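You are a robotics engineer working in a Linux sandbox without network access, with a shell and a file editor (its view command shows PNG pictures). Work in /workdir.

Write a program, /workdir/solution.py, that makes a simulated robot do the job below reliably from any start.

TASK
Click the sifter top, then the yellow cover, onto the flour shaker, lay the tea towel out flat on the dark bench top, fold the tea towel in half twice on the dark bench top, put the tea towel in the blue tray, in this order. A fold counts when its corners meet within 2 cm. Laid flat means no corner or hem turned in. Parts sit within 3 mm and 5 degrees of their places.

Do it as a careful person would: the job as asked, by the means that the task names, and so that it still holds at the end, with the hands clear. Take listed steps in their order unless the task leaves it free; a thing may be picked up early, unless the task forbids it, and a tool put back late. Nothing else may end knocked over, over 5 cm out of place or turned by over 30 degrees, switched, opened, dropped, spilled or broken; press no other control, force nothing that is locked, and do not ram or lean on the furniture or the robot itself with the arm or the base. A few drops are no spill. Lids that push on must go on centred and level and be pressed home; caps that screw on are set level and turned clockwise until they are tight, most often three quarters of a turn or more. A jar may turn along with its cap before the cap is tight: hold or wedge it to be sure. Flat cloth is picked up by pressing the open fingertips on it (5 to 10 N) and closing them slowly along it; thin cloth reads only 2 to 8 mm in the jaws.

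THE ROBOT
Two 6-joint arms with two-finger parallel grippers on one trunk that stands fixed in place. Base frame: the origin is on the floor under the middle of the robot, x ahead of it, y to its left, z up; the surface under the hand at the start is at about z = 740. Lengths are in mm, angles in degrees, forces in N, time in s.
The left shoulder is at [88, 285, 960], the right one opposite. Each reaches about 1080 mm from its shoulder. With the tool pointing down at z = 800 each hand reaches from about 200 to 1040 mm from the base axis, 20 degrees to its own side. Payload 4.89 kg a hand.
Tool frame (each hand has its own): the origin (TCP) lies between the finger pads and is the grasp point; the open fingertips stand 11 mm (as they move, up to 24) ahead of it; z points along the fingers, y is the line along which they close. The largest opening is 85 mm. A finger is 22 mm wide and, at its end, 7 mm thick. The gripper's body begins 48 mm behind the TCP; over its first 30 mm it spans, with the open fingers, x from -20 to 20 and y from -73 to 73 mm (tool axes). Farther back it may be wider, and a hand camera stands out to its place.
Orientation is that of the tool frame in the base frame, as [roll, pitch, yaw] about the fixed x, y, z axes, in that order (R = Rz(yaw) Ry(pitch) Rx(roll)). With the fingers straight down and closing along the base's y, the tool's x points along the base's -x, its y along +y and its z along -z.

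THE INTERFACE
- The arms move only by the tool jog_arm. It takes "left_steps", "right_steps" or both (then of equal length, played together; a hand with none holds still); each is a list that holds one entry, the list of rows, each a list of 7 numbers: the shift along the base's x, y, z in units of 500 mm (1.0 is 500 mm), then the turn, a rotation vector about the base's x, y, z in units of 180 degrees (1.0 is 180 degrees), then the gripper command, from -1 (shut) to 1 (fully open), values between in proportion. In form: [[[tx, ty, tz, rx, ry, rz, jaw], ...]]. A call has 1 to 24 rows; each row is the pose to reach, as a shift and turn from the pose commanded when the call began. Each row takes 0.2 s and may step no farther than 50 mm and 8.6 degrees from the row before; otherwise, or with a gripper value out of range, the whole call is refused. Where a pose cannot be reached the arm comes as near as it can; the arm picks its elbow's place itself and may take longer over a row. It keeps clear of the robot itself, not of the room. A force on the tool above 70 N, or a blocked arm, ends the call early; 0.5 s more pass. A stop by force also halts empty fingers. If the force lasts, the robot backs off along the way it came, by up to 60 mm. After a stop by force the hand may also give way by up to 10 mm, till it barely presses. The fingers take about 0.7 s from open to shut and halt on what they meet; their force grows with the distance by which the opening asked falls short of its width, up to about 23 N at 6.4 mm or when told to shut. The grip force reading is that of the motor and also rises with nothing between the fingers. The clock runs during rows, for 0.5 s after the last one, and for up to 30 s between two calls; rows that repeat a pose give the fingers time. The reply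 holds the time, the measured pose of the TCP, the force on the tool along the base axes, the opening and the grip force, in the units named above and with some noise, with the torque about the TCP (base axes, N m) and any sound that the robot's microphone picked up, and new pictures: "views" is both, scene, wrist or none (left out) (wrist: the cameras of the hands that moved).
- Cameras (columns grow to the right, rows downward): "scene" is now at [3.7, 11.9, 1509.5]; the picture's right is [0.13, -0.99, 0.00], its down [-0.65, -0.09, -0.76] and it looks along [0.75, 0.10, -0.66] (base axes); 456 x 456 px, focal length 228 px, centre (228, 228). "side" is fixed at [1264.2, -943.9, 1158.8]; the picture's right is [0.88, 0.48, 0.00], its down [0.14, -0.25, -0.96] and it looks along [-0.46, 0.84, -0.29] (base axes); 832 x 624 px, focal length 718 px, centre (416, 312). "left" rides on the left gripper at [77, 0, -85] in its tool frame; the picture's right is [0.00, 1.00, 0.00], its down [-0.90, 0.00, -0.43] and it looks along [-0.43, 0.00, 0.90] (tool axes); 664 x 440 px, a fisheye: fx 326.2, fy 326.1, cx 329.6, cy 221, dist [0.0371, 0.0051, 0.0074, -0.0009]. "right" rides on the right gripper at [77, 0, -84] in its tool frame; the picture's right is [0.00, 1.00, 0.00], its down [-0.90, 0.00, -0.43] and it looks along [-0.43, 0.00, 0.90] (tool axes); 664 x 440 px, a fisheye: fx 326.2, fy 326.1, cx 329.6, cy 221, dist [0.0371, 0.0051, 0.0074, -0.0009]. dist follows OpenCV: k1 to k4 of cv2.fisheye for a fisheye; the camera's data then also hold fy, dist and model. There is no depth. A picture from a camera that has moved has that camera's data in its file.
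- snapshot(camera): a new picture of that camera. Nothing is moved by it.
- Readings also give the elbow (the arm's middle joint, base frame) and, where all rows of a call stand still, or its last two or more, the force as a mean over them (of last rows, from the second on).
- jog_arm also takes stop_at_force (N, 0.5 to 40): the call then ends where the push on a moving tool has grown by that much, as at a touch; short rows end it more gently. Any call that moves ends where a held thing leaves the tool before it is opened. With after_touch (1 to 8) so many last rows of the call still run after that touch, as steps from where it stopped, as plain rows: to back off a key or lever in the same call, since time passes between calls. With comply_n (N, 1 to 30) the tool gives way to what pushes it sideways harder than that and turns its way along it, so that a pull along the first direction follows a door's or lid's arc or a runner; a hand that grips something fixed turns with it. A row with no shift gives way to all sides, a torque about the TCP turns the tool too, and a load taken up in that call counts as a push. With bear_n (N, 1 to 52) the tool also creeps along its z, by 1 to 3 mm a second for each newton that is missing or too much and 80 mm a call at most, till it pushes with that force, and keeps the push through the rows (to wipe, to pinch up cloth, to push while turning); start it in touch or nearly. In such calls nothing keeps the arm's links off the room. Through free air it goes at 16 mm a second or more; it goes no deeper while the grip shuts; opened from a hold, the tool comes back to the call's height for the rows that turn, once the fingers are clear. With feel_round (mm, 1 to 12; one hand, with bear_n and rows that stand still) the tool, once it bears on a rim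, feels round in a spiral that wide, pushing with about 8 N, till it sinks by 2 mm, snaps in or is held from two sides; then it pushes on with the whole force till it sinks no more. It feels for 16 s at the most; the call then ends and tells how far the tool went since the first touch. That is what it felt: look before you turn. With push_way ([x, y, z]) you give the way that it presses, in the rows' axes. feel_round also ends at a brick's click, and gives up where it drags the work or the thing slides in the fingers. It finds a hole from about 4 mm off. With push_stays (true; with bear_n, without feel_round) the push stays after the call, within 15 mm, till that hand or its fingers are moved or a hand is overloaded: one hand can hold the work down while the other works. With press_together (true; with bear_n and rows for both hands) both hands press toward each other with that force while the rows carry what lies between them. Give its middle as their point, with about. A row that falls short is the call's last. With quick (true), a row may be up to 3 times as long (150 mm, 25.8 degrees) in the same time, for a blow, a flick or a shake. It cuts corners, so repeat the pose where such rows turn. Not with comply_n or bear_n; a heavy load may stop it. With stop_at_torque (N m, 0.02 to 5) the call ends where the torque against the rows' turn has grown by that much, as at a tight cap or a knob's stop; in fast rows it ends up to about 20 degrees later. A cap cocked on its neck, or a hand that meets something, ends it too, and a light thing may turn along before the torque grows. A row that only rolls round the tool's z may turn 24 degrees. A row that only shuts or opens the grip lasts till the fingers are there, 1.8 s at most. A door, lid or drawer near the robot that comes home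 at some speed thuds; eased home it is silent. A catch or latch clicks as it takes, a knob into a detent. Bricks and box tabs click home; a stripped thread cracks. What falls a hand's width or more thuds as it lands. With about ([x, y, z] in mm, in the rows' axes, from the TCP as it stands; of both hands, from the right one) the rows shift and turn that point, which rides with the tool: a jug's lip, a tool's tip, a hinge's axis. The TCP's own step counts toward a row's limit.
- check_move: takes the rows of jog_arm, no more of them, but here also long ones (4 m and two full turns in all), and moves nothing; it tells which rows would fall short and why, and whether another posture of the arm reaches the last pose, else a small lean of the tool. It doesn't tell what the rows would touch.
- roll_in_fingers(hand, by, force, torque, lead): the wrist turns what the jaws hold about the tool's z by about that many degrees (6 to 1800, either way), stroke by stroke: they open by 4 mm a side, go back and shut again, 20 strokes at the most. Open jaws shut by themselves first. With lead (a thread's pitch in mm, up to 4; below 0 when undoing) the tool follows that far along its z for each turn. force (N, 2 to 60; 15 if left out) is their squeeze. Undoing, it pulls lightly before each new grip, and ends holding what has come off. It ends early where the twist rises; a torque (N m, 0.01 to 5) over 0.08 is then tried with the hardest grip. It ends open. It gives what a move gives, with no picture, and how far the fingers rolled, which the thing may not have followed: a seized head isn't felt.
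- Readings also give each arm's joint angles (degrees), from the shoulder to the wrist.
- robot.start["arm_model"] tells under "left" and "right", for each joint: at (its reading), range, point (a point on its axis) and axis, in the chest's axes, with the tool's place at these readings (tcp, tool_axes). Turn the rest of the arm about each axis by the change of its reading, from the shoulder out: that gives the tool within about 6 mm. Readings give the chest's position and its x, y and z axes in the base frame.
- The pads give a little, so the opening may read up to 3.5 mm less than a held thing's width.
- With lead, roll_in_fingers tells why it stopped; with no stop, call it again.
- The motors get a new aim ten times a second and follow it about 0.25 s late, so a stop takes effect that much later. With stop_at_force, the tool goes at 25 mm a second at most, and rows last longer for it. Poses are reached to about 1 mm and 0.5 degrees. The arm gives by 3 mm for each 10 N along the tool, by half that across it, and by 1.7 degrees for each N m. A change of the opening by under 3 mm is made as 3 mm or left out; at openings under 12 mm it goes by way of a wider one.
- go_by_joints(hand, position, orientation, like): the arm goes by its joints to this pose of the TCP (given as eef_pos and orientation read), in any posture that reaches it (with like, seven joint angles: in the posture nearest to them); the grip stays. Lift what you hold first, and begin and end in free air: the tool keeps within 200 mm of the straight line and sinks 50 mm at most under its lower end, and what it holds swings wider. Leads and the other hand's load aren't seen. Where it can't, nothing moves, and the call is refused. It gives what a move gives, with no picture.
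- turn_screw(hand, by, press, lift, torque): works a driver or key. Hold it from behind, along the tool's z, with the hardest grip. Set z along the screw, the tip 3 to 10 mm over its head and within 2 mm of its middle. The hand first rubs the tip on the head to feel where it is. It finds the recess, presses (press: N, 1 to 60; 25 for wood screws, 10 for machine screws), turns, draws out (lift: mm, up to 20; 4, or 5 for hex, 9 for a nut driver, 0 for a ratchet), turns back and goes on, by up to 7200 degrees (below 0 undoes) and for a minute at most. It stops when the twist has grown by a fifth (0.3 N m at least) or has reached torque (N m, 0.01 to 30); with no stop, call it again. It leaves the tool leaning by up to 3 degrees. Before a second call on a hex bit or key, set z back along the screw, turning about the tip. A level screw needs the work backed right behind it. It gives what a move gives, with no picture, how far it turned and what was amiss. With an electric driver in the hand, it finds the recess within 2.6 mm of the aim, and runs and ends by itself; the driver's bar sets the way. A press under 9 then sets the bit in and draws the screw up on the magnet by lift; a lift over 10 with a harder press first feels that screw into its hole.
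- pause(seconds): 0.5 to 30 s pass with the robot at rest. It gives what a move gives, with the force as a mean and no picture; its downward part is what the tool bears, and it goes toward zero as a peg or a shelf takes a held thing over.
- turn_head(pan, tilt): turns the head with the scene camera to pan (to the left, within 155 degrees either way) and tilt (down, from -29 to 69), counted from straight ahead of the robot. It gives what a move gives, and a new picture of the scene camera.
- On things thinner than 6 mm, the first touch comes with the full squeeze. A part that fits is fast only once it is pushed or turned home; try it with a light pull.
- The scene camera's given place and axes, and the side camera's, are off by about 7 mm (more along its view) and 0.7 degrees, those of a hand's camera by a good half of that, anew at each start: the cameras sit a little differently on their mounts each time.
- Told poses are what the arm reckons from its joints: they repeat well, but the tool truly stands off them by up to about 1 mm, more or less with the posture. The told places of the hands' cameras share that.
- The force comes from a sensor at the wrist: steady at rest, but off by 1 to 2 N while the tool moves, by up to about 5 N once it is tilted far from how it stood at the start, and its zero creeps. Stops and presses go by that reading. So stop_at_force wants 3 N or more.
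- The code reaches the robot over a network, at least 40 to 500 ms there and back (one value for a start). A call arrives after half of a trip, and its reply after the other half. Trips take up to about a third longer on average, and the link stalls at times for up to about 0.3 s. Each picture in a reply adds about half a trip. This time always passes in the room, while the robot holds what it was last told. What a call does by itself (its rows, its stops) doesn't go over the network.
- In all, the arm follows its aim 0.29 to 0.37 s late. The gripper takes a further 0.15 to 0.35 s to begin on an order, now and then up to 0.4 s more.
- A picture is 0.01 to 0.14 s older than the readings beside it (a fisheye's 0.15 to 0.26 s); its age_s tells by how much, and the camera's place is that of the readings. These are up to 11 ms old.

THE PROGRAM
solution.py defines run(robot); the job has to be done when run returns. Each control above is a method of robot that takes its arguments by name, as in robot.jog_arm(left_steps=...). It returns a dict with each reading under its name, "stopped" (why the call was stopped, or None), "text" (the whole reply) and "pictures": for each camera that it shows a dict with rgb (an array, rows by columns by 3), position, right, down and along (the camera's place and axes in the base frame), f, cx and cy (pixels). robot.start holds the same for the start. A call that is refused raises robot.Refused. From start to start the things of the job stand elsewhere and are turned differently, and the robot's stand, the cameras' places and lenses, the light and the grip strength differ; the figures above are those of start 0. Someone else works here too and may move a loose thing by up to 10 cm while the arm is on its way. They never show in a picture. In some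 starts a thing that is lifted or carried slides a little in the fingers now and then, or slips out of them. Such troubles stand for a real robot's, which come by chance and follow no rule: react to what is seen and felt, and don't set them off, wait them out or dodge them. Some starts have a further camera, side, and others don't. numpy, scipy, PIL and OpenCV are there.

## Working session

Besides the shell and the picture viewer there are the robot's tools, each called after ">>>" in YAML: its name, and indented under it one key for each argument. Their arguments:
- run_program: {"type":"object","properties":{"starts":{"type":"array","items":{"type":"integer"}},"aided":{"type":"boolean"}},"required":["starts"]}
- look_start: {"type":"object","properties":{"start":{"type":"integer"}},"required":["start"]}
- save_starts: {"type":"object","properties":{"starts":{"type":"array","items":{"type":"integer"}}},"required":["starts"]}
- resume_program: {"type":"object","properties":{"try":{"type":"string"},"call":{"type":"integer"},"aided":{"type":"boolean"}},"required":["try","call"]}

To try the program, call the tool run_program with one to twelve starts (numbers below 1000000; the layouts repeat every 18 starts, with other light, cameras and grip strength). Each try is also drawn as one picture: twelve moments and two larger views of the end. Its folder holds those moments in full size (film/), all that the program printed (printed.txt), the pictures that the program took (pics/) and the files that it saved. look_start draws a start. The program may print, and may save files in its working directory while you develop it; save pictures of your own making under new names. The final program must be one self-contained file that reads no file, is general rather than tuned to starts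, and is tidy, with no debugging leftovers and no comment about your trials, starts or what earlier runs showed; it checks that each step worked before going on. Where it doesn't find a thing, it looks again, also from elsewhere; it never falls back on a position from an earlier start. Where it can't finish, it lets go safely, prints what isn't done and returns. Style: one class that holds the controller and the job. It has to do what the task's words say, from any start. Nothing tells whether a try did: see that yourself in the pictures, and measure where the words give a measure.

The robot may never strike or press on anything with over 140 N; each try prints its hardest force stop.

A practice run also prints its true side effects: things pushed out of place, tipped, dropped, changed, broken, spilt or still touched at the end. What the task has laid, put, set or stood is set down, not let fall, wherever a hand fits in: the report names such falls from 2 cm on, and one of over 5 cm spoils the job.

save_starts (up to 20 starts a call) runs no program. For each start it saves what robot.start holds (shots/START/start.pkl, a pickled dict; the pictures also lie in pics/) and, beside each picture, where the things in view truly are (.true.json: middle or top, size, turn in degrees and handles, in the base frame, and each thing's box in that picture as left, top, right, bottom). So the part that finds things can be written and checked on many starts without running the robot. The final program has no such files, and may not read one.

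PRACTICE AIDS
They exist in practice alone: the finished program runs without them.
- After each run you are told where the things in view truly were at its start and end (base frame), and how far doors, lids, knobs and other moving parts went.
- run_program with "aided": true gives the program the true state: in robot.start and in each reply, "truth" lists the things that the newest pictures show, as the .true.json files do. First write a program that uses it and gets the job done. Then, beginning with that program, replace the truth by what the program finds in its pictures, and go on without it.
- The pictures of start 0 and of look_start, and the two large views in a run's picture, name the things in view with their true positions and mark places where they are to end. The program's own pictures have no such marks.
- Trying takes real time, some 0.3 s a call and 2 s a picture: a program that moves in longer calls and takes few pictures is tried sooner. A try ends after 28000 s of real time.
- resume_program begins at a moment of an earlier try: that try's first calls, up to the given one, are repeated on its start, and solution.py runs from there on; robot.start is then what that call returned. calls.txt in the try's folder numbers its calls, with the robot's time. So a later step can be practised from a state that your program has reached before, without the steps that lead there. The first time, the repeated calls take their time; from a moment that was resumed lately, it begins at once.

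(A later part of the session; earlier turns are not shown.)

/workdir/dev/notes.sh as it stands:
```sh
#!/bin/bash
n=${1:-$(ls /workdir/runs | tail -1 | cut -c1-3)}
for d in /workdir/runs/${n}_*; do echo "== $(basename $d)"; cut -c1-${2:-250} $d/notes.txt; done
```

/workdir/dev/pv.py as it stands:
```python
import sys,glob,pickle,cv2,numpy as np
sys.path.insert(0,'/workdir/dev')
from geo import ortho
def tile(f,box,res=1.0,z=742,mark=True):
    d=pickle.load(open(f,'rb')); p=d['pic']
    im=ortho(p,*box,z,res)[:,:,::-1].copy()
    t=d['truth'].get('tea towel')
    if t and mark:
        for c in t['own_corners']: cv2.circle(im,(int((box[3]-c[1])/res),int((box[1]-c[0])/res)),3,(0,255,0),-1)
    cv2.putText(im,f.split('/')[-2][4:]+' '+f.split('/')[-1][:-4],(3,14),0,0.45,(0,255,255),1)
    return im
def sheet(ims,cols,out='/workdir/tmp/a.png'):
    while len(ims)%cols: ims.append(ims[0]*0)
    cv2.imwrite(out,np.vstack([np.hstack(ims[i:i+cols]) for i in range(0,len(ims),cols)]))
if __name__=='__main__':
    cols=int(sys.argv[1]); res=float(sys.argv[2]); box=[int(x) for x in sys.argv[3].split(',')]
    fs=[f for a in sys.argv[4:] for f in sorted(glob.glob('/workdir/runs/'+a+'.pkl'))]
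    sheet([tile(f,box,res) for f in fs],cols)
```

>>> run_program:
  starts: [0,1,2,8,13,17]
  aided: true

```text
start 0: the program ran to its end; ended at 354 s after 178 calls; force stops 0; side effects: none; picture: runs/013_start0/film.png
truly, at the start (base frame, mm): flour shaker middle [653.0, 537.0, 784.0], turned -114.0 degrees; sifter top middle [682.0, 343.0, 751.0], turned 150.0 degrees; shaker cover middle [765.0, 599.0, 747.0], turned 11.0 degrees; tea towel middle [860.0, 106.0, 760.0], its own corners [[804.0, 229.0, 741.0], [800.0, 120.0, 741.0], [970.0, 1.0, 741.0], [823.0, 46.0, 773.0]], 20% lying open; dark bench top top [885.0, 100.0, 740.0], turned -90.0 degrees; linen tray top [780.0, -245.0, 744.0], turned -90.0 degrees; blue tray middle [780.0, -245.0, 755.0], turned -90.0 degrees
truly, at the end (base frame, mm): flour shaker middle [925.0, 571.0, 784.0], turned -115.0 degrees; sifter top middle [926.0, 571.0, 832.0], turned 148.0 degrees; shaker cover middle [926.0, 571.0, 842.0], turned 11.0 degrees; tea towel middle [728.0, 142.0, 742.0], its own corners [[800.0, 363.0, 742.0], [798.0, 355.0, 741.0], [801.0, -79.0, 746.0], [795.0, -44.0, 743.0]], 51% lying open; dark bench top top [885.0, 100.0, 740.0], turned -90.0 degrees; linen tray top [780.0, -245.0, 744.0], turned -90.0 degrees; blue tray middle [780.0, -245.0, 755.0], turned -90.0 degrees

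start 1: the program ran to its end; ended at 212 s after 117 calls; force stops 0; side effects: tea towel on the floor; picture: runs/013_start1/film.png
truly, at the start (base frame, mm): flour shaker middle [832.0, 403.0, 784.0], turned 114.0 degrees; sifter top middle [701.0, 624.0, 751.0], turned -149.0 degrees; shaker cover middle [743.0, 432.0, 747.0], turned -81.0 degrees; tea towel middle [831.0, 166.0, 761.0], its own corners [[798.0, 280.0, 741.0], [765.0, 195.0, 741.0], [935.0, 70.0, 741.0], [820.0, 113.0, 773.0]], 19% lying open; dark bench top top [885.0, 100.0, 740.0], turned -90.0 degrees; linen tray top [780.0, -245.0, 744.0], turned -90.0 degrees; blue tray middle [780.0, -245.0, 755.0], turned -90.0 degrees
truly, at the end (base frame, mm): flour shaker middle [925.0, 573.0, 784.0], turned 115.0 degrees; sifter top middle [925.0, 573.0, 831.0], turned -149.0 degrees; shaker cover middle [925.0, 573.0, 841.0], turned -80.0 degrees; tea towel middle [573.0, 109.0, 9.0], its own corners [[439.0, 210.0, 8.0], [501.0, -45.0, 1.0], [604.0, -18.0, 3.0], [547.0, 250.0, 1.0]], 36% lying open; dark bench top top [885.0, 100.0, 740.0], turned -90.0 degrees; linen tray top [780.0, -245.0, 744.0], turned -90.0 degrees; blue tray middle [780.0, -245.0, 755.0], turned -90.0 degrees

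start 2: the program ran to its end; ended at 308 s after 131 calls; force stops 0; side effects: none; picture: runs/013_start2/film.png
truly, at the start (base frame, mm): flour shaker middle [834.0, 428.0, 784.0], turned 172.0 degrees; sifter top middle [637.0, 635.0, 751.0], turned 76.0 degrees; shaker cover middle [740.0, 408.0, 747.0], turned -52.0 degrees; tea towel middle [920.0, 249.0, 762.0], its own corners [[906.0, 372.0, 743.0], [867.0, 278.0, 741.0], [1002.0, 139.0, 741.0], [894.0, 172.0, 769.0]], 17% lying open; dark bench top top [885.0, 200.0, 740.0], turned -90.0 degrees; linen tray top [780.0, -145.0, 744.0], turned -90.0 degrees; blue tray middle [780.0, -145.0, 755.0], turned -90.0 degrees
truly, at the end (base frame, mm): flour shaker middle [927.0, 671.0, 784.0], turned 171.0 degrees; sifter top middle [927.0, 671.0, 831.0], turned 76.0 degrees; shaker cover middle [927.0, 671.0, 841.0], turned -54.0 degrees; tea towel middle [643.0, 170.0, 700.0], its own corners [[797.0, 350.0, 752.0], [810.0, 60.0, 760.0], [553.0, 9.0, 575.0], [564.0, 293.0, 543.0]], 58% lying open; dark bench top top [885.0, 200.0, 740.0], turned -90.0 degrees; linen tray top [780.0, -145.0, 744.0], turned -90.0 degrees; blue tray middle [780.0, -145.0, 755.0], turned -90.0 degrees

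start 8: the program ran to its end; ended at 232 s after 125 calls; force stops 0; side effects: tea towel on the floor; picture: runs/013_start8/film.png
truly, at the start (base frame, mm): flour shaker middle [740.0, 505.0, 784.0], turned -53.0 degrees; sifter top middle [847.0, 653.0, 751.0], turned -52.0 degrees; shaker cover middle [726.0, 636.0, 747.0], turned -70.0 degrees; tea towel middle [880.0, 198.0, 762.0], its own corners [[869.0, 319.0, 741.0], [824.0, 225.0, 741.0], [948.0, 86.0, 741.0], [873.0, 159.0, 779.0]], 19% lying open; dark bench top top [885.0, 200.0, 740.0], turned -90.0 degrees; linen tray top [780.0, -145.0, 744.0], turned -90.0 degrees; blue tray middle [780.0, -145.0, 755.0], turned -90.0 degrees
truly, at the end (base frame, mm): flour shaker middle [925.0, 673.0, 784.0], turned -54.0 degrees; sifter top middle [925.0, 673.0, 831.0], turned -53.0 degrees; shaker cover middle [925.0, 673.0, 841.0], turned -70.0 degrees; tea towel middle [543.0, 397.0, 16.0], its own corners [[421.0, 600.0, 8.0], [542.0, 498.0, 1.0], [638.0, 202.0, 2.0], [560.0, 450.0, 1.0]], 27% lying open; dark bench top top [885.0, 200.0, 740.0], turned -90.0 degrees; linen tray top [780.0, -145.0, 744.0], turned -90.0 degrees; blue tray middle [780.0, -145.0, 755.0], turned -90.0 degrees

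start 13: the program ran to its end; ended at 362 s after 167 calls; force stops 0; side effects: none; picture: runs/013_start13/film.png
truly, at the start (base frame, mm): flour shaker middle [899.0, 462.0, 784.0], turned 29.0 degrees; sifter top middle [710.0, 516.0, 751.0], turned -3.0 degrees; shaker cover middle [823.0, 612.0, 747.0], turned -24.0 degrees; tea towel middle [829.0, 247.0, 761.0], its own corners [[829.0, 364.0, 741.0], [812.0, 261.0, 741.0], [906.0, 131.0, 741.0], [835.0, 216.0, 780.0]], 18% lying open; dark bench top top [885.0, 150.0, 740.0], turned -90.0 degrees; linen tray top [780.0, -195.0, 744.0], turned -90.0 degrees; blue tray middle [780.0, -195.0, 755.0], turned -90.0 degrees
truly, at the end (base frame, mm): flour shaker middle [926.0, 623.0, 784.0], turned 29.0 degrees; sifter top middle [926.0, 623.0, 831.0], turned -3.0 degrees; shaker cover middle [926.0, 623.0, 841.0], turned -23.0 degrees; tea towel middle [726.0, 216.0, 745.0], its own corners [[811.0, 412.0, 741.0], [774.0, 451.0, 741.0], [757.0, 26.0, 741.0], [744.0, -15.0, 747.0]], 49% lying open; dark bench top top [885.0, 150.0, 740.0], turned -90.0 degrees; linen tray top [780.0, -195.0, 744.0], turned -90.0 degrees; blue tray middle [780.0, -195.0, 755.0], turned -90.0 degrees

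start 17: the program ran to its end; ended at 199 s after 101 calls; force stops 0; side effects: none; picture: runs/013_start17/film.png
truly, at the start (base frame, mm): flour shaker middle [752.0, 362.0, 784.0], turned -174.0 degrees; sifter top middle [653.0, 409.0, 751.0], turned 110.0 degrees; shaker cover middle [672.0, 506.0, 747.0], turned -134.0 degrees; tea towel middle [859.0, 151.0, 762.0], its own corners [[792.0, 249.0, 741.0], [802.0, 155.0, 741.0], [988.0, 105.0, 741.0], [855.0, 83.0, 762.0]], 18% lying open; dark bench top top [885.0, 100.0, 740.0], turned -90.0 degrees; linen tray top [780.0, -245.0, 744.0], turned -90.0 degrees; blue tray middle [780.0, -245.0, 755.0], turned -90.0 degrees
truly, at the end (base frame, mm): flour shaker middle [925.0, 571.0, 784.0], turned -174.0 degrees; sifter top middle [925.0, 571.0, 831.0], turned 109.0 degrees; shaker cover middle [925.0, 571.0, 841.0], turned -134.0 degrees; tea towel middle [727.0, 249.0, 750.0], its own corners [[610.0, 428.0, 742.0], [738.0, 261.0, 752.0], [881.0, 41.0, 744.0], [778.0, 167.0, 741.0]], 36% lying open; dark bench top top [885.0, 100.0, 740.0], turned -90.0 degrees; linen tray top [780.0, -245.0, 744.0], turned -90.0 degrees; blue tray middle [780.0, -245.0, 755.0], turned -90.0 degrees
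```

```bash
cd /workdir && dev/notes.sh
```

```text
== 013_start0
CHECKPOINT lids call 66 t=104 real 178
trail #82 t139 468 | T [[687, 481, 749], [713, 189, 741], [782, -3, 741], [795, 144, 741]] open 0.37 top 28
bared #94 t168 439 [287, 290] | T [[605, 477, 749], [769, 213, 741], [590, -36, 762], [827, 149, 745]] open 0.44 top 23
bared #110 t203 271 [338, 337, 440, 440] | T [[781, 283, 747], [786, -31, 746], [456, -36, 761], [468, 186, 562]] open 0.67 top 21
[768. 254. 763.] is out of the left hand's reach #110 t203 | T [[781, 283, 747], [786, -31, 746], [456, -36, 761], [468, 186, 562]] open 0.67 top 21
trail #125 t239 507 | T [[664, 482, 760], [839, 235, 745], [763, -46, 750], [816, 153, 741]] open 0.37 top 29
bared #137 t267 477 [410, 407] | T [[579, 499, 748], [833, 316, 746], [589, -37, 770], [800, 161, 741]] open 0.57 top 34
laid #151 t297 [[584, -64], [807, -63], [816, 345], [594, 374]] 17 | T [[813, 358, 741], [564, 350, 665], [535, -36, 657], [772, -30, 741]] open 0.75 top 18 sides [260 387 251 390]
flat #159 t313 [[583, -72], [903, -80], [915, 350], [602, 376]] [320, 430, 314, 448] 27 | T [[914, 359, 742], [598, 359, 741], [582, -70, 741], [874, -33, 741]] open 0.99 top 13 sides [316 429 294 394]
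CHECKPOINT flat call 159 t=313 real 878
fold 1 #172 t344 [[649, -27], [806, -120], [806, 374], [646, 341]] [182, 494, 163, 367] 38 | T [[800, 363, 742], [798, 355, 741], [801, -79, 746], [795, -44, 743]] open 0.51 top 28 gaps [8, 35]
CHECKPOINT f1 call 172 t=344 real 956
)
    ~~~~~~~~~~^^^^^^^^^^^^^^^^^^^^^^^^^^^^^^^^^^^^^^^^^^^^^^^^^^
  File "solution.py", line 703, in pinch
    raise RuntimeError("the pinch caught no cloth")
RuntimeError: the pinch caught no cloth

== 013_start1
CHECKPOINT lids call 56 t=89 real 155
trail #68 t117 403 | T [[637, 462, 741], [753, 320, 741], [724, 57, 745], [758, 260, 741]] open 0.40 top 51
bared #80 t147 372 [259, 259, 358] | T [[594, 378, 741], [726, 319, 748], [580, -20, 746], [817, 110, 741]] open 0.50 top 42
bared #92 t179 240 [311, 402, 310, 402] | T [[780, 225, 742], [751, -86, 749], [444, -20, 743], [516, 179, 621]] open 0.63 top 36
[762. 198. 763.] is out of the left hand's reach #92 t179 | T [[780, 225, 742], [751, -86, 749], [444, -20, 743], [516, 179, 621]] open 0.63 top 36
the towel is not to be seen #103 t194 | T [[439, 210, 8], [501, -45, 1], [604, -18, 3], [547, 250, 1]] open 0.36 top -704
the towel is not to be seen #114 t208 | T [[439, 210, 8], [501, -45, 1], [604, -18, 3], [547, 250, 1]] open 0.36 top -704
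CHECKPOINT flat call 117 t=212 real 607
t):
  File "solution.py", line 929, in run
    c = j.fold_once(c); j.checkpoint("f1")
                    ^
UnboundLocalError: cannot access local variable 'c' where it is not associated with a value

== 013_start13
CHECKPOINT lids call 56 t=103 real 167
stopped in row 1 (left hand): the held thing left the tool; the commanded pose is now the measured one #64 t124 | T [[831, 377, 743], [811, 261, 741], [906, 131, 741], [834, 217, 779]] open 0.18 top 60
trail #79 t157 398 | T [[689, 461, 741], [719, 330, 741], [807, 97, 741], [777, 131, 773]] open 0.31 top 45
bared #91 t182 368 [] | T [[639, 389, 747], [658, 308, 741], [589, -18, 761], [620, 69, 741]] open 0.32 top 47
no second corner lies bare #91 t182 | T [[639, 389, 747], [658, 308, 741], [589, -18, 761], [620, 69, 741]] open 0.32 top 47
trail #106 t221 476 | T [[707, 462, 744], [688, 228, 741], [768, 1, 750], [689, 100, 741]] open 0.42 top 35
bared #118 t248 447 [395, 394, 255] | T [[619, 482, 779], [845, 307, 743], [579, -18, 751], [790, 166, 748]] open 0.54 top 39
laid #136 t291 [[595, -16], [795, -42], [815, 391], [585, 388]] 17 | T [[800, 391, 741], [552, 374, 663], [519, 6, 657], [776, -39, 748]] open 0.73 top 22 sides [260 369 276 430]
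flat #144 t309 [[598, 76], [770, -71], [908, 387], [578, 471]] [226, 478, 340, 395] 47 | T [[904, 390, 741], [603, 458, 752], [567, 55, 653], [779, -24, 747]] open 0.90 top 12 sides [308 416 244 432]
CHECKPOINT flat call 144 t=309 real 856
fold 1 #161 t350 [[657, -17], [799, 15], [809, 453], [649, 432]] [145, 438, 161, 448] 33 | T [[811, 412, 741], [774, 451, 741], [757, 26, 741], [744, -15, 747]] open 0.49 top 24 gaps [43, 53]
CHECKPOINT f1 call 161 t=350 real 958
)
    ~~~~~~~~~~^^^^^^^^^^^^^^^^^^^^^^^^^^^^^^^^^^^^^^^^^^^^^^^^^^
  File "solution.py", line 703, in pinch
    raise RuntimeError("the pinch caught no cloth")
RuntimeError: the pinch caught no cloth

== 013_start17
CHECKPOINT lids call 56 t=92 real 153
trail #68 t119 470 | T [[632, 454, 754], [685, 250, 741], [874, 27, 741], [802, 153, 756]] open 0.34 top 31
[860.  55. 763.] is out of the right hand's reach #68 t119 | T [[632, 454, 754], [685, 250, 741], [874, 27, 741], [802, 153, 756]] open 0.34 top 31
trail #83 t159 465 | T [[615, 439, 765], [739, 272, 744], [876, 34, 747], [805, 150, 741]] open 0.37 top 30
[862.  61. 763.] is out of the right hand's reach #83 t159 | T [[615, 439, 765], [739, 272, 744], [876, 34, 747], [805, 150, 741]] open 0.37 top 30
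trail #98 t193 460 | T [[611, 431, 741], [737, 261, 752], [880, 41, 744], [778, 167, 741]] open 0.36 top 36
[867.  70. 763.] is out of the right hand's reach #98 t193 | T [[611, 431, 741], [737, 261, 752], [880, 41, 744], [778, 167, 741]] open 0.36 top 36
CHECKPOINT flat call 101 t=199 real 494
t):
  File "solution.py", line 929, in run
    c = j.fold_once(c); j.checkpoint("f1")
                    ^
UnboundLocalError: cannot access local variable 'c' where it is not associated with a value

== 013_start2
CHECKPOINT lids call 56 t=110 real 179
the left hand lost its load #65 t134 | T [[904, 370, 748], [846, 322, 741], [1002, 138, 741], [899, 176, 760]] open 0.21 top 63
trail #80 t170 365 | T [[679, 568, 743], [678, 486, 741], [779, 201, 741], [803, 183, 741]] open 0.39 top 46
the pinch caught no cloth #89 t194 | T [[678, 574, 741], [675, 485, 741], [789, 206, 741], [817, 189, 741]] open 0.40 top 50
trail #104 t236 472 | T [[684, 556, 746], [757, 342, 746], [751, 78, 741], [828, 260, 741]] open 0.48 top 27
bared #116 t268 443 [256] | T [[614, 542, 741], [781, 378, 758], [593, 43, 756], [820, 166, 741]] open 0.56 top 32
bared #128 t300 239 [] | T [[802, 357, 749], [820, 62, 760], [459, 43, 759], [474, 233, 589]] open 0.77 top 31
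no second corner lies bare #128 t300 | T [[802, 357, 749], [820, 62, 760], [459, 43, 759], [474, 233, 589]] open 0.77 top 31
CHECKPOINT flat call 131 t=308 real 839
t):
  File "solution.py", line 929, in run
    c = j.fold_once(c); j.checkpoint("f1")
                    ^
UnboundLocalError: cannot access local variable 'c' where it is not associated with a value

== 013_start8
CHECKPOINT lids call 56 t=93 real 157
trail #68 t126 469 | T [[701, 529, 741], [696, 258, 741], [805, 69, 741], [797, 271, 741]] open 0.36 top 36
bared #80 t155 439 [286, 407, 403] | T [[619, 556, 741], [856, 361, 749], [587, 29, 762], [819, 231, 741]] open 0.60 top 22
the towel is not to be seen #100 t198 | T [[421, 600, 8], [542, 498, 1], [638, 202, 2], [560, 450, 1]] open 0.27 top -674
the towel is not to be seen #111 t213 | T [[421, 600, 8], [542, 498, 1], [638, 202, 2], [560, 450, 1]] open 0.27 top -674
the towel is not to be seen #122 t227 | T [[421, 600, 8], [542, 498, 1], [638, 202, 2], [560, 450, 1]] open 0.27 top -674
CHECKPOINT flat call 125 t=232 real 586
t):
  File "solution.py", line 929, in run
    c = j.fold_once(c); j.checkpoint("f1")
                    ^
UnboundLocalError: cannot access local variable 'c' where it is not associated with a value
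```

```bash
cd /workdir && python3 dev/pv.py 4 1.6 560,980,-130,560 '013_start0/094*' '013_start0/110*' '013_start0/137*' '013_start0/151*' '013_start0/159*' '013_start0/172*' '013_start13/091*' '013_start13/118*' '013_start13/136*' '013_start13/144*' '013_start13/161*' '013_start8/080*' '013_start1/080*' '013_start1/092*' '013_start2/116*' '013_start2/128*'; sed -n 81,93p runs/013_start8/log.txt | sed 's/spread>//; s/take_long_side>//' | cut -c1-215
```

```text
81 t=159.2 pinch>travel {} | l [827.8, 365.0, 807.9] F[0.0, -1.0, -0.1] w34.0 g0.1 
82 t=160.6 pinch {} | l [828.1, 365.3, 771.4] F[-0.5, -0.6, 1.0] w34.0 g0.1 
83 t=162.1 pinch {'bear_n': 7} | l [828.7, 365.3, 765.5] F[-0.7, 0.0, 4.6] w34.0 g0.6 
84 t=164.1 pinch {'bear_n': 7} | l [828.7, 365.3, 766.5] F[1.1, -0.3, 6.1] w11.9 g1.0 
85 t=170.3 pinch>set_jaws {} | l [828.2, 365.3, 766.5] F[-0.2, -0.4, 6.1] w4.0 g8.5 
86 t=171.9 pinch {} | l [828.0, 365.6, 783.3] F[-0.1, -0.8, -0.5] w2.0 g43.1 
87 t=173.1 lay_out {} | l [827.9, 365.3, 872.7] F[0.3, -1.1, -0.2] w2.0 g43.0 | r [586.5, 59.3, 865.3] F[0.8, 0.1, 0.0] w2.3 g9.2 
88 t=175.7 lay_out>drape {} | l [850.7, 402.1, 1086.3] F[-0.4, -1.7, -0.9] w2.0 g43.1 | r [850.9, 22.8, 1089.3] F[0.9, 0.8, 0.5] w2.3 g8.9 
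89 t=180.8 lay_out>drape {} | l [520.9, 402.1, 771.8] F[-0.5, -2.5, 0.2] w2.0 g42.9 | r [521.3, 22.8, 774.0] F[1.1, 0.7, 0.3] w2.3 g8.7 
90 t=182.2 drop_hem>let_go>set_jaws {} | l [520.8, 402.1, 771.6] F[-0.2, -1.5, 0.1] w30.0 g0.0 | r [521.3, 22.8, 774.1] F[1.0, 0.2, 0.4] w30.4 g0.1 
91 t=183.2 lay_out>drop_hem {} | l [494.4, 402.4, 782.8] F[-0.3, -1.3, 0.2] w30.0 g0.0 | r [486.8, 23.4, 789.6] F[1.1, -0.5, 0.5] w30.4 g0.2 ["left hand out of reach, approached as far as the arm can: row 1 (row 1: 
92 t=186.1 lay_out {} | r [744.2, -267.3, 1090.5] F[0.0, -0.2, 0.1] w85.1 g0.0 
93 t=190.1 look_at_towel>travel {} | l [766.9, 211.4, 1125.2] F[0.2, 0.4, 0.5] w85.1 g0.1 
```

View /workdir/tmp/a.png

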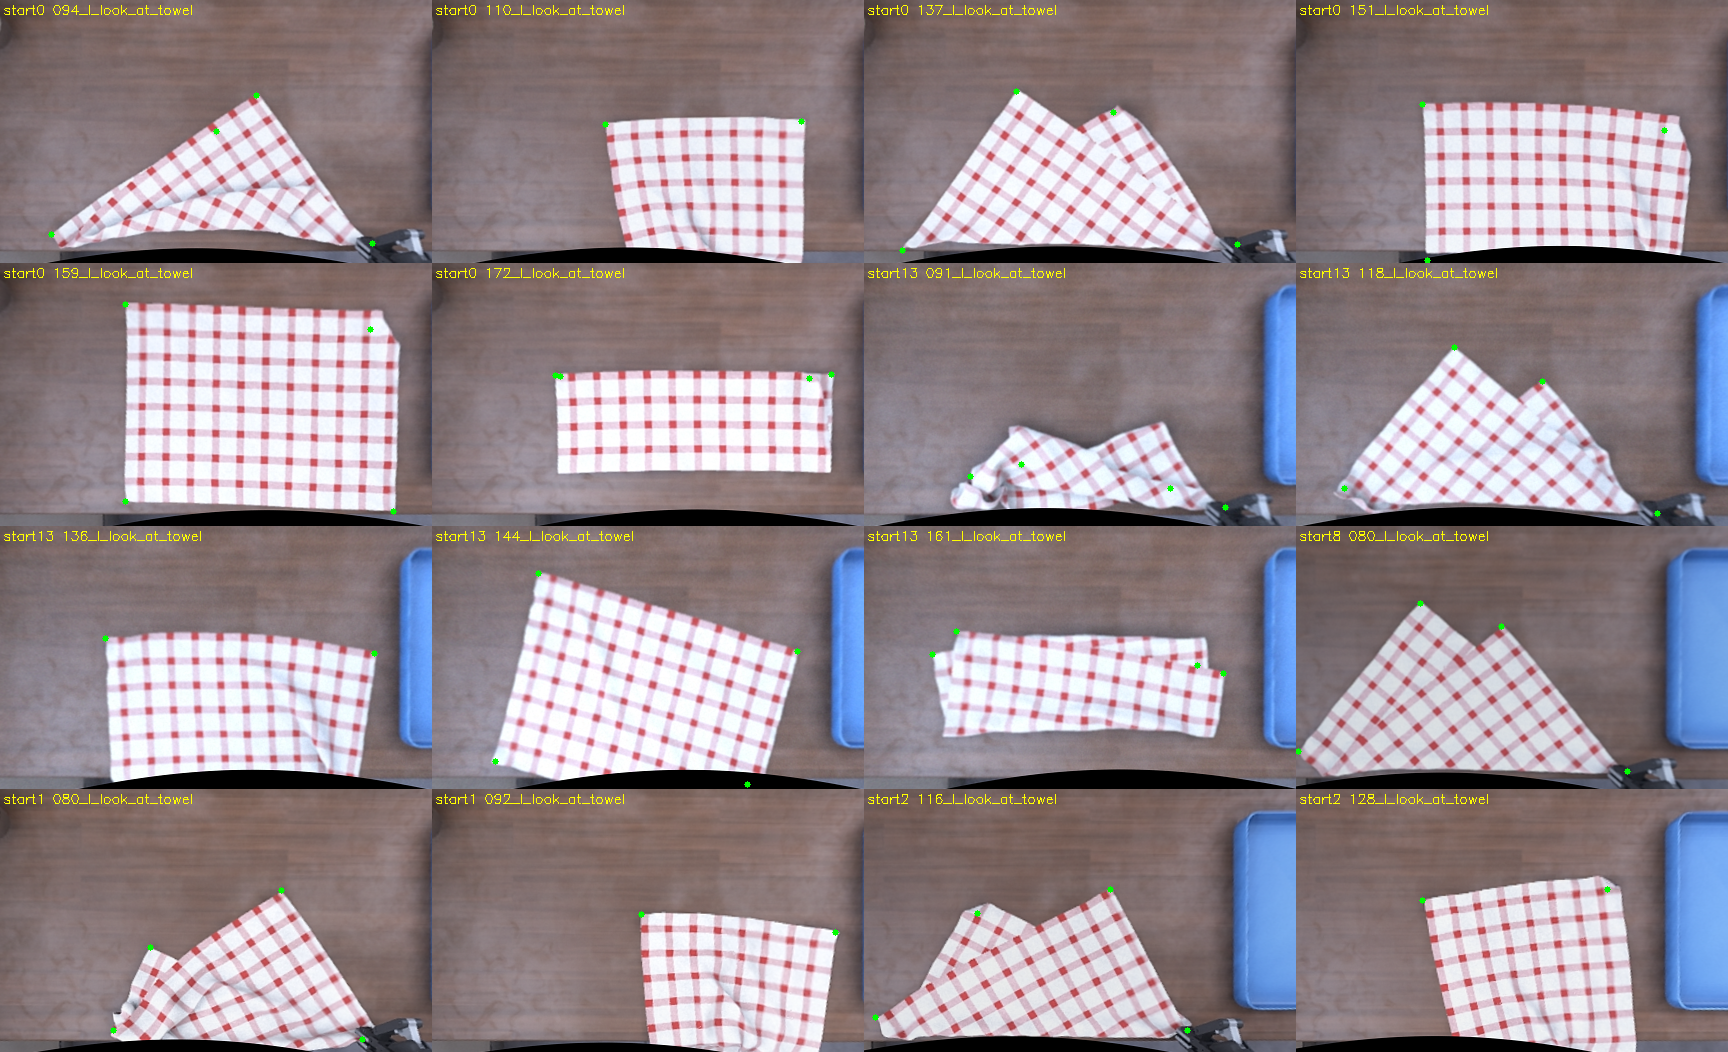

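```bash
cd /workdir; ls; ls dev runs; cat dev/p0_head.py dev/p1_motion.py
```

```text
__pycache__
dev
pics
runs
shots
solution.py
start0
tmp
dev:
base.py
cal_test.py
devwrap.py
e1.py
e2.py
e3.py
e4.py
e5.py
e6.py
e7.py
geo.py
mk.sh
mont.py
notes.sh
p0_head.py
p1_motion.py
p2_vision.py
p3_lids.py
p4_towel.py
pv.py
r0.py
r1.py
r2.py
sv.py
t1.py
t2.py

runs:
002_start0
003_start0
004_start0
005_start0
006_start0
007_start0
008_start1
008_start10
008_start15
008_start4
008_start7
008_start8
009_start0
009_start1
009_start2
009_start3
009_start4
009_start5
009_start6
009_start7
009_start8
010_start10
010_start11
010_start12
010_start13
010_start14
010_start15
010_start16
010_start17
010_start9
011_start0
011_start1
011_start14
011_start15
011_start17
011_start4
012_start0
012_start13
012_start15
012_start17
012_start4
012_start8
013_start0
013_start1
013_start13
013_start17
013_start2
013_start8
"""Cap the flour shaker, then lay out, fold and put away the tea towel.

Lengths are in mm, angles in degrees, forces in N, all in the robot's base frame.
"""
import itertools

import cv2
import numpy as np
from scipy.optimize import least_squares
from scipy.spatial.transform import Rotation

LEFT, RIGHT = HANDS = ("left", "right")
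UP = np.array([0.0, 0.0, 1.0])
OPEN = 85.0                 # widest opening of the jaws
REACH_OF_TIPS = 24.0        # shut fingertips ahead of the TCP
BENCH_Z = 740.0
SILL_Z = 1045.0             # top of the window sill along the bench's left end
TRAY_HEIGHT = 30.0

# Round parts: size, and the brightness profile (radius, weight) across the edge of the top face.
PARTS = {
    "shaker": dict(height=88.0, radius=27.5, edge=((23.0, -0.5), (24.8, 1.0), (26.8, -0.5))),
    "sifter": dict(height=22.0, radius=30.0, edge=((21.3, 0.5), (23.2, -1.0), (25.2, 0.5))),
    "cover": dict(height=14.0, radius=27.5, edge=((26.0, 1.0), (28.4, -1.0))),
}
SEATED_TOP = {"sifter": 102.0, "cover": 108.0}  # height of the shaker with this lid clicked on
TOWEL_SHORT, TOWEL_LONG = 318.0, 425.0


def heading(degrees):
    """Level unit vector that points so many degrees to the left of straight ahead."""
    return np.array([np.cos(np.radians(degrees)), np.sin(np.radians(degrees)), 0.0])


def bearing(vector):
    return float(np.degrees(np.arctan2(vector[1], vector[0])))


def unit(vector):
    return np.asarray(vector, float) / max(np.linalg.norm(vector), 1e-9)


def at(point, height):
    """The point so high over the bench."""
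    return np.array([point[0], point[1], BENCH_Z + height])


def fingers_down(yaw=0.0, lean=0.0, toward=None):
    """Tool pointing down, its camera looking along `yaw`, its tips leaning `toward` a bearing."""
    axis = np.cross(heading(yaw if toward is None else toward), UP)
    return Rotation.from_rotvec(np.radians(lean) * axis) * Rotation.from_euler("xyz", [180, 0, 180 + yaw], degrees=True)


def tip_reach(opening):
    """The fingertips swing back as the jaws open."""
    return REACH_OF_TIPS - 0.9 * (57.0 - np.sqrt(57.0 ** 2 - (opening / 2 - 4.6) ** 2))


def hand_spheres(opening):
    """Fingers, knuckles, body, camera and plug of a hand as rows of x, y, z, radius in tool axes."""
    pairs = [(opening / 2 + 4, tip_reach(opening) - 10, 12), (opening / 2 + 10, -20, 18), (50, -62, 24)]
    return np.array([(0, side * y, z, r) for y, z, r in pairs for side in (-1, 1)]
                    + [(0, 0, -90, 42), (0, 0, -140, 45), (84, 0, -90, 24), (-52, 0, -105, 28)])


def camera_axes(picture):
    return np.array([picture["right"], picture["down"], picture["along"]], float)


def fisheye_gain(picture, angle):
    return 1 + sum(k * angle ** (2 * n + 2) for n, k in enumerate(picture["dist"]))


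def to_pixels(picture, points):
    """Where points show in a hand camera's picture."""
    local = (np.asarray(points) - picture["position"]) @ camera_axes(picture).T
    radius = np.maximum(np.hypot(local[..., 0], local[..., 1]), 1e-6)
    angle = np.arctan2(radius, local[..., 2])
    scale = angle * fisheye_gain(picture, angle) / radius
    return np.stack([picture["cx"] + picture["f"] * scale * local[..., 0],
                     picture["cy"] + picture["fy"] * scale * local[..., 1]], -1)


def to_plane(picture, pixels, z):
    """Where the rays through pixels of a hand camera meet the level plane at z."""
    offset = (pixels - [picture["cx"], picture["cy"]]) / [picture["f"], picture["fy"]]
    radius = angle = np.maximum(np.linalg.norm(offset, axis=1), 1e-9)
    for _ in range(6):
        angle = radius / fisheye_gain(picture, angle)
    rays = np.c_[offset * (np.sin(angle) / radius)[:, None], np.cos(angle)] @ camera_axes(picture)
    return picture["position"] + rays * ((z - picture["position"][2]) / rays[:, 2:])


def remounted(picture, error):
    """The picture with its camera shifted (mm) and turned (mrad) in its own axes."""
    axes = camera_axes(picture)
    right, down, along = Rotation.from_rotvec(error[3:] / 1000).as_matrix() @ axes
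    return dict(picture, position=picture["position"] + error[:3] @ axes, right=right, down=down, along=along)


def clear_of_fingers(picture, position, rotation, opening, loaded=False):
    """Mask of the pixels that show the room, not the hand, its load or the lens's dark corners."""
    rows, columns = picture["rgb"].shape[:2]
    clear = cv2.circle(np.zeros((rows, columns), np.uint8), (columns // 2, rows // 2), 350, 1, -1)
    clear[:2] = clear[-55:] = clear[:, :3] = clear[:, -3:] = 0
    half, tip = opening / 2, tip_reach(opening) + 3
    profile = [(half - 3, tip), (half + 13, tip), (half + 36, -24), (80, -52), (10, -52), (half - 5, -25)]
    shapes = [[(x, side * y, z) for x in (-14, 14) for y, z in profile] for side in (-1, 1)]
    if loaded:
        shapes.append([(x, y, z) for x in (-33, 33) for y in (-half, half) for z in (tip + 6, -8)])
    for shape in shapes:
        pixels = to_pixels(picture, position + rotation.apply(shape))
        cv2.fillConvexPoly(clear, cv2.convexHull(pixels.astype(np.int32)), 0)
    return clear


def plan_view(picture, box, height=0.0, step=1.0):
    """Log colours of the plane so high over the bench (rows along x, columns along y), and where it is in view."""
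    x, y = np.meshgrid(np.arange(box[0], box[1], step), np.arange(box[2], box[3], step), indexing="ij")
    pixels = to_pixels(picture, np.stack([x, y, np.full_like(x, BENCH_Z + height)], -1)).astype(np.float32)
    u, v = pixels[..., 0], pixels[..., 1]
    colours = cv2.remap(np.log(picture["rgb"].astype(np.float32) + 5), u, v, cv2.INTER_LINEAR)
    return colours, cv2.remap(picture["clear"], u, v, cv2.INTER_NEAREST) > 0


def disc(radius):
    return cv2.getStructuringElement(cv2.MORPH_ELLIPSE, (2 * int(radius) + 1,) * 2)


def disc_mean(image, radius):
    kernel = disc(radius).astype(np.float32)
    return cv2.filter2D(image.astype(np.float32), -1, kernel / kernel.sum())


def outlines(mask):
    """Outer contours of a plan view's mask as arrays of row, column; the largest first."""
    found = cv2.findContours(mask.astype(np.uint8), cv2.RETR_EXTERNAL, cv2.CHAIN_APPROX_NONE)[0]
    return [c[:, 0, ::-1].astype(np.float32) for c in sorted(found, key=cv2.contourArea, reverse=True)]


def tip_of(outline, outward):
    """The outline's point farthest along a direction, and the direction from it into the cloth."""
    tip = outline[(outline @ outward[:2]).argmax()]
    return tip, unit(outline[np.linalg.norm(outline - tip, axis=1) < 45].mean(0) - tip)


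def square_corners(outline):
    """Sharp right-angled corners of an outline, each as its place and the directions of its two hems."""
    found = []
    for index in {int((outline @ heading(angle)[:2]).argmax()) for angle in range(0, 360, 20)}:
        ring = np.roll(outline, -index, axis=0) - outline[index]
        legs = [way[6:max(8, (np.linalg.norm(way, axis=1) > 55).argmax())] for way in (ring, ring[::-1])]
        hems = [unit(leg[len(leg) // 2:].mean(0) - leg[:len(leg) // 2].mean(0)) for leg in legs]
        bend = max(np.abs(leg @ [hem[1], -hem[0]]).max() for leg, hem in zip(legs, hems))
        if abs(hems[0] @ hems[1]) < 0.35 and bend < 7:
            found.append((bend, outline[index], *hems))
    return [corner[1:] for corner in sorted(found, key=lambda corner: corner[0])]


def quadrangle(outline):
    """Corners of the four straight sides that fit an outline, anticlockwise from near right, and its largest misfit."""
    box = cv2.boxPoints(cv2.minAreaRect(outline.astype(np.float32))).astype(float)
    middle = box.mean(0)
    box = box[np.argsort([bearing(corner - middle) for corner in box])]
    normals, offsets = [], []
    for start, end in zip(box, np.roll(box, -1, axis=0)):
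        along, inward = unit(end - start), middle - (start + end) / 2
        share = (outline - start) @ along / np.linalg.norm(end - start)
        side = outline[(np.abs(share - 0.5) < 0.4) & ((outline - start) @ inward < 0.6 * inward @ inward)]
        dx, dy, x, y = cv2.fitLine(side.astype(np.float32), cv2.DIST_HUBER, 0, 0.01, 0.01).ravel() \
            if len(side) > 10 else (*along, *start)
        normals.append([-dy, dx])
        offsets.append(dx * y - dy * x)
    corners = np.array([np.linalg.lstsq([normals[i - 1], normals[i]], [offsets[i - 1], offsets[i]], rcond=None)[0]
                        for i in range(4)])
    border = np.linspace(corners, np.roll(corners, -1, axis=0), 30).reshape(-1, 2)
    return corners, np.linalg.norm(border[:, None] - outline, axis=2).min(1).max()


def side_lengths(corners):
    """Of the right, far, left and near side."""
    return np.linalg.norm(np.roll(corners, -1, axis=0) - corners, axis=1)


class Job:
    """The controller and the job. A step that goes wrong raises RuntimeError and is tried afresh."""

    def __init__(self, robot):
        self.robot = robot
        self.now = robot.start
        self.model = robot.start["arm_model"]
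        self.aim = {hand: self.pose(hand) for hand in HANDS}
        self.jaw = {hand: OPEN for hand in HANDS}
        self.held = {}                                  # hand -> least opening while it has its load
        self.mount_error = {hand: np.zeros(6) for hand in HANDS}
        self.front = self.left_end = None               # the bench's edges
        self.tray = None                                # corners of the tray's rim
        self.places = {}                                # part -> where it was last seen
        self.lids_on = []
        self.snaps = 0                                  # how many the microphone has picked up
        self.in_hand = None                             # the part that the left hand took last
        self.shaker_home = None                         # set while the shaker stands aside

    # ---------------------------------------------------------------- motion

    def pose(self, hand):
        return (np.array(self.now[hand + "_eef_pos"], float),
                Rotation.from_euler("xyz", self.now[hand + "_orientation"], degrees=True))

    def opening(self, hand):
        return self.now[hand + "_gripper_width"]

    def play(self, rows, **options):
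        """Run rows of (position, rotation, opening) for each hand; True unless the robot stopped early."""
        count = max(map(len, rows.values()))
        for first in range(0, count, 24):
            chunk = {hand: [way[min(i, len(way) - 1)] for i in range(first, min(first + 24, count))]
                     for hand, way in rows.items()}
            steps = {}
            for hand, way in chunk.items():
                origin, turn = self.aim[hand]
                steps[hand + "_steps"] = [[[*map(float, (p - origin) / 500),
                                            *map(float, (r * turn.inv()).as_rotvec() / np.pi),
                                            float(np.clip(2 * jaw / OPEN - 1, -1, 1))] for p, r, jaw in way]]
            self.now = self.robot.jog_arm(**steps, **options)
            stopped = self.now["stopped"]
            self.snaps += any(line.startswith("heard") and "snap" in line for line in self.now["text"].splitlines())
            for hand, way in chunk.items():
                position, rotation, self.jaw[hand] = way[-1]
                true_position, true_rotation = self.pose(hand)
                arrived = (np.linalg.norm(true_position - position) < 8
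                           and (true_rotation * rotation.inv()).magnitude() < 0.06)
                keep = arrived and not stopped and "bear_n" not in options
                self.aim[hand] = (position, rotation) if keep else (true_position, true_rotation)
            for hand, least in list(self.held.items()):
                if self.opening(hand) < least:
                    del self.held[hand]
                    raise RuntimeError(f"the {hand} hand lost its load")
            if stopped:
                if "stop_at_force" not in options:
                    raise RuntimeError(stopped)
                return False
        return True

    def move(self, ways, step=45.0, rest=0, **options):
        """Lead each hand through its waypoints (position, rotation, opening); what is left out stays."""
        ways = {hand: way if isinstance(way, list) else [way] for hand, way in ways.items()}
        last = {hand: (*self.aim[hand], self.jaw[hand]) for hand in ways}
        rows = {hand: [] for hand in ways}
        for index in range(max(map(len, ways.values()))):
            goal, count = {}, 1
            for hand, way in ways.items():
                given = (*way[min(index, len(way) - 1)], None, None)
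                position, rotation, jaw = (old if new is None else new for old, new in zip(last[hand], given))
                goal[hand] = (np.asarray(position, float), rotation, jaw)
                count = max(count, np.linalg.norm(position - last[hand][0]) / step,
                            np.degrees((rotation * last[hand][1].inv()).magnitude()) / 8.3)
            count = int(np.ceil(count))
            for hand in ways:
                (p0, r0, _), (p1, r1, jaw) = last[hand], goal[hand]
                turn = (r1 * r0.inv()).as_rotvec()
                rows[hand] += [(p0 + (p1 - p0) * i / count, Rotation.from_rotvec(turn * i / count) * r0, jaw)
                               for i in range(1, count + 1)]
            last = goal
        finished = self.play({hand: way + way[-1:] * rest for hand, way in rows.items()}, **options)
        if finished and rest and not options:
            self.aim.update({hand: self.pose(hand) for hand in ways})
        return finished

    def travel(self, goals, height=0.0, rest=1):
        """Go to the goals by way of at least this height over the bench."""
        ways = {}
        for hand, (position, rotation, *jaw) in goals.items():
            here = self.aim[hand][0]
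            ways[hand] = [(at(here, max(height, here[2] - BENCH_Z)),),
                          (at(position, max(height, position[2] - BENCH_Z)), rotation, *jaw), (position,)]
        self.move(ways, rest=rest)

    def set_jaws(self, openings, **options):
        """Step each hand's jaws through the openings and wait until they stand still."""
        self.play({hand: [(*self.aim[hand], jaw) for jaw in steps] for hand, steps in openings.items()}, **options)
        for _ in range(4):
            moving = [hand for hand in openings if self.opening(hand) > self.jaw[hand] + 4
                      and self.now[hand + "_grasp_force"] < 12 or self.opening(hand) < self.jaw[hand] - 6]
            if not moving:
                break
            self.play({hand: [(*self.aim[hand], self.jaw[hand])] for hand in moving})

    def let_go(self, openings):
        for hand in openings:
            self.held.pop(hand, None)
        self.set_jaws({hand: [jaw] for hand, jaw in openings.items()})

    def joints_for(self, hand, position, rotation):
        """Places of the arm's joints with the tool at this pose, or None if it is out of easy reach."""
        model = self.model[hand]
        limits = np.array(model["range"], float).T + [[8], [-8]]
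        limits[:, 2] = 0
        chest = np.array(self.robot.start["chest position"])
        angles = np.array(self.now[hand + "_joint angles"], float)
        for _ in range(30):
            turn, shift, points, axes = np.eye(3), np.zeros(3), [], []
            for point, axis, change in zip(model["point"], model["axis"], np.radians(angles - model["at"])):
                points.append(turn @ point + shift)
                axes.append(turn @ axis)
                swing = cv2.Rodrigues(axes[-1] * change)[0]
                turn, shift = swing @ turn, swing @ (shift - points[-1]) + points[-1]
            tcp, tool = turn @ model["tcp"] + shift, turn @ np.transpose(model["tool_axes"])
            miss = np.r_[position - chest - tcp, 300 * Rotation.from_matrix(rotation.as_matrix() @ tool.T).as_rotvec()]
            if np.linalg.norm(miss) < 1:
                return np.array(points) + chest
            jacobian = np.vstack([np.cross(axes, tcp - np.array(points)).T, 300 * np.transpose(axes)])
            change = np.degrees(jacobian.T @ np.linalg.solve(jacobian @ jacobian.T + 25 * np.eye(6), miss))
            angles = np.clip(angles + change * min(1, 25 / np.abs(change).max()), *limits)
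        return None

    def reaches(self, hand, position, rotation):
        """Whether the arm gets there with its elbow and wrist clear of the window sill."""
        joints = self.joints_for(hand, position, rotation)
        return joints is not None and all(y < self.left_end - 76 or z > SILL_Z + 70 for _, y, z in joints[3:])

    def leaning_to_reach(self, hand, position, yaw, least=0.0, toward=None):
        """The most upright tool at this yaw that reaches the position; it leans outward unless told otherwise."""
        if toward is None:
            toward = bearing(position - self.model[hand]["point"][0])
        for lean in np.arange(least, 61, 4):
            rotation = fingers_down(yaw, lean, toward)
            if self.reaches(hand, position, rotation):
                return rotation
        raise RuntimeError(f"{np.round(position)} is out of the {hand} hand's reach")

    def clearance(self, position, rotation, opening, ignore=()):
        """Least gap between the hand at this pose and the round parts."""
        spheres = hand_spheres(opening)
        centres = position + rotation.apply(spheres[:, :3])
        gaps = [100.0]
        for name, place in self.places.items():
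            if name not in ignore:
                beside = np.linalg.norm(centres[:, :2] - place[:2], axis=1) - 30
                above = centres[:, 2] - BENCH_Z - self.height_of(name)
                gaps.append((np.hypot(np.maximum(beside, 0), np.maximum(above, 0)) - spheres[:, 3]).min())
        return min(gaps)
```

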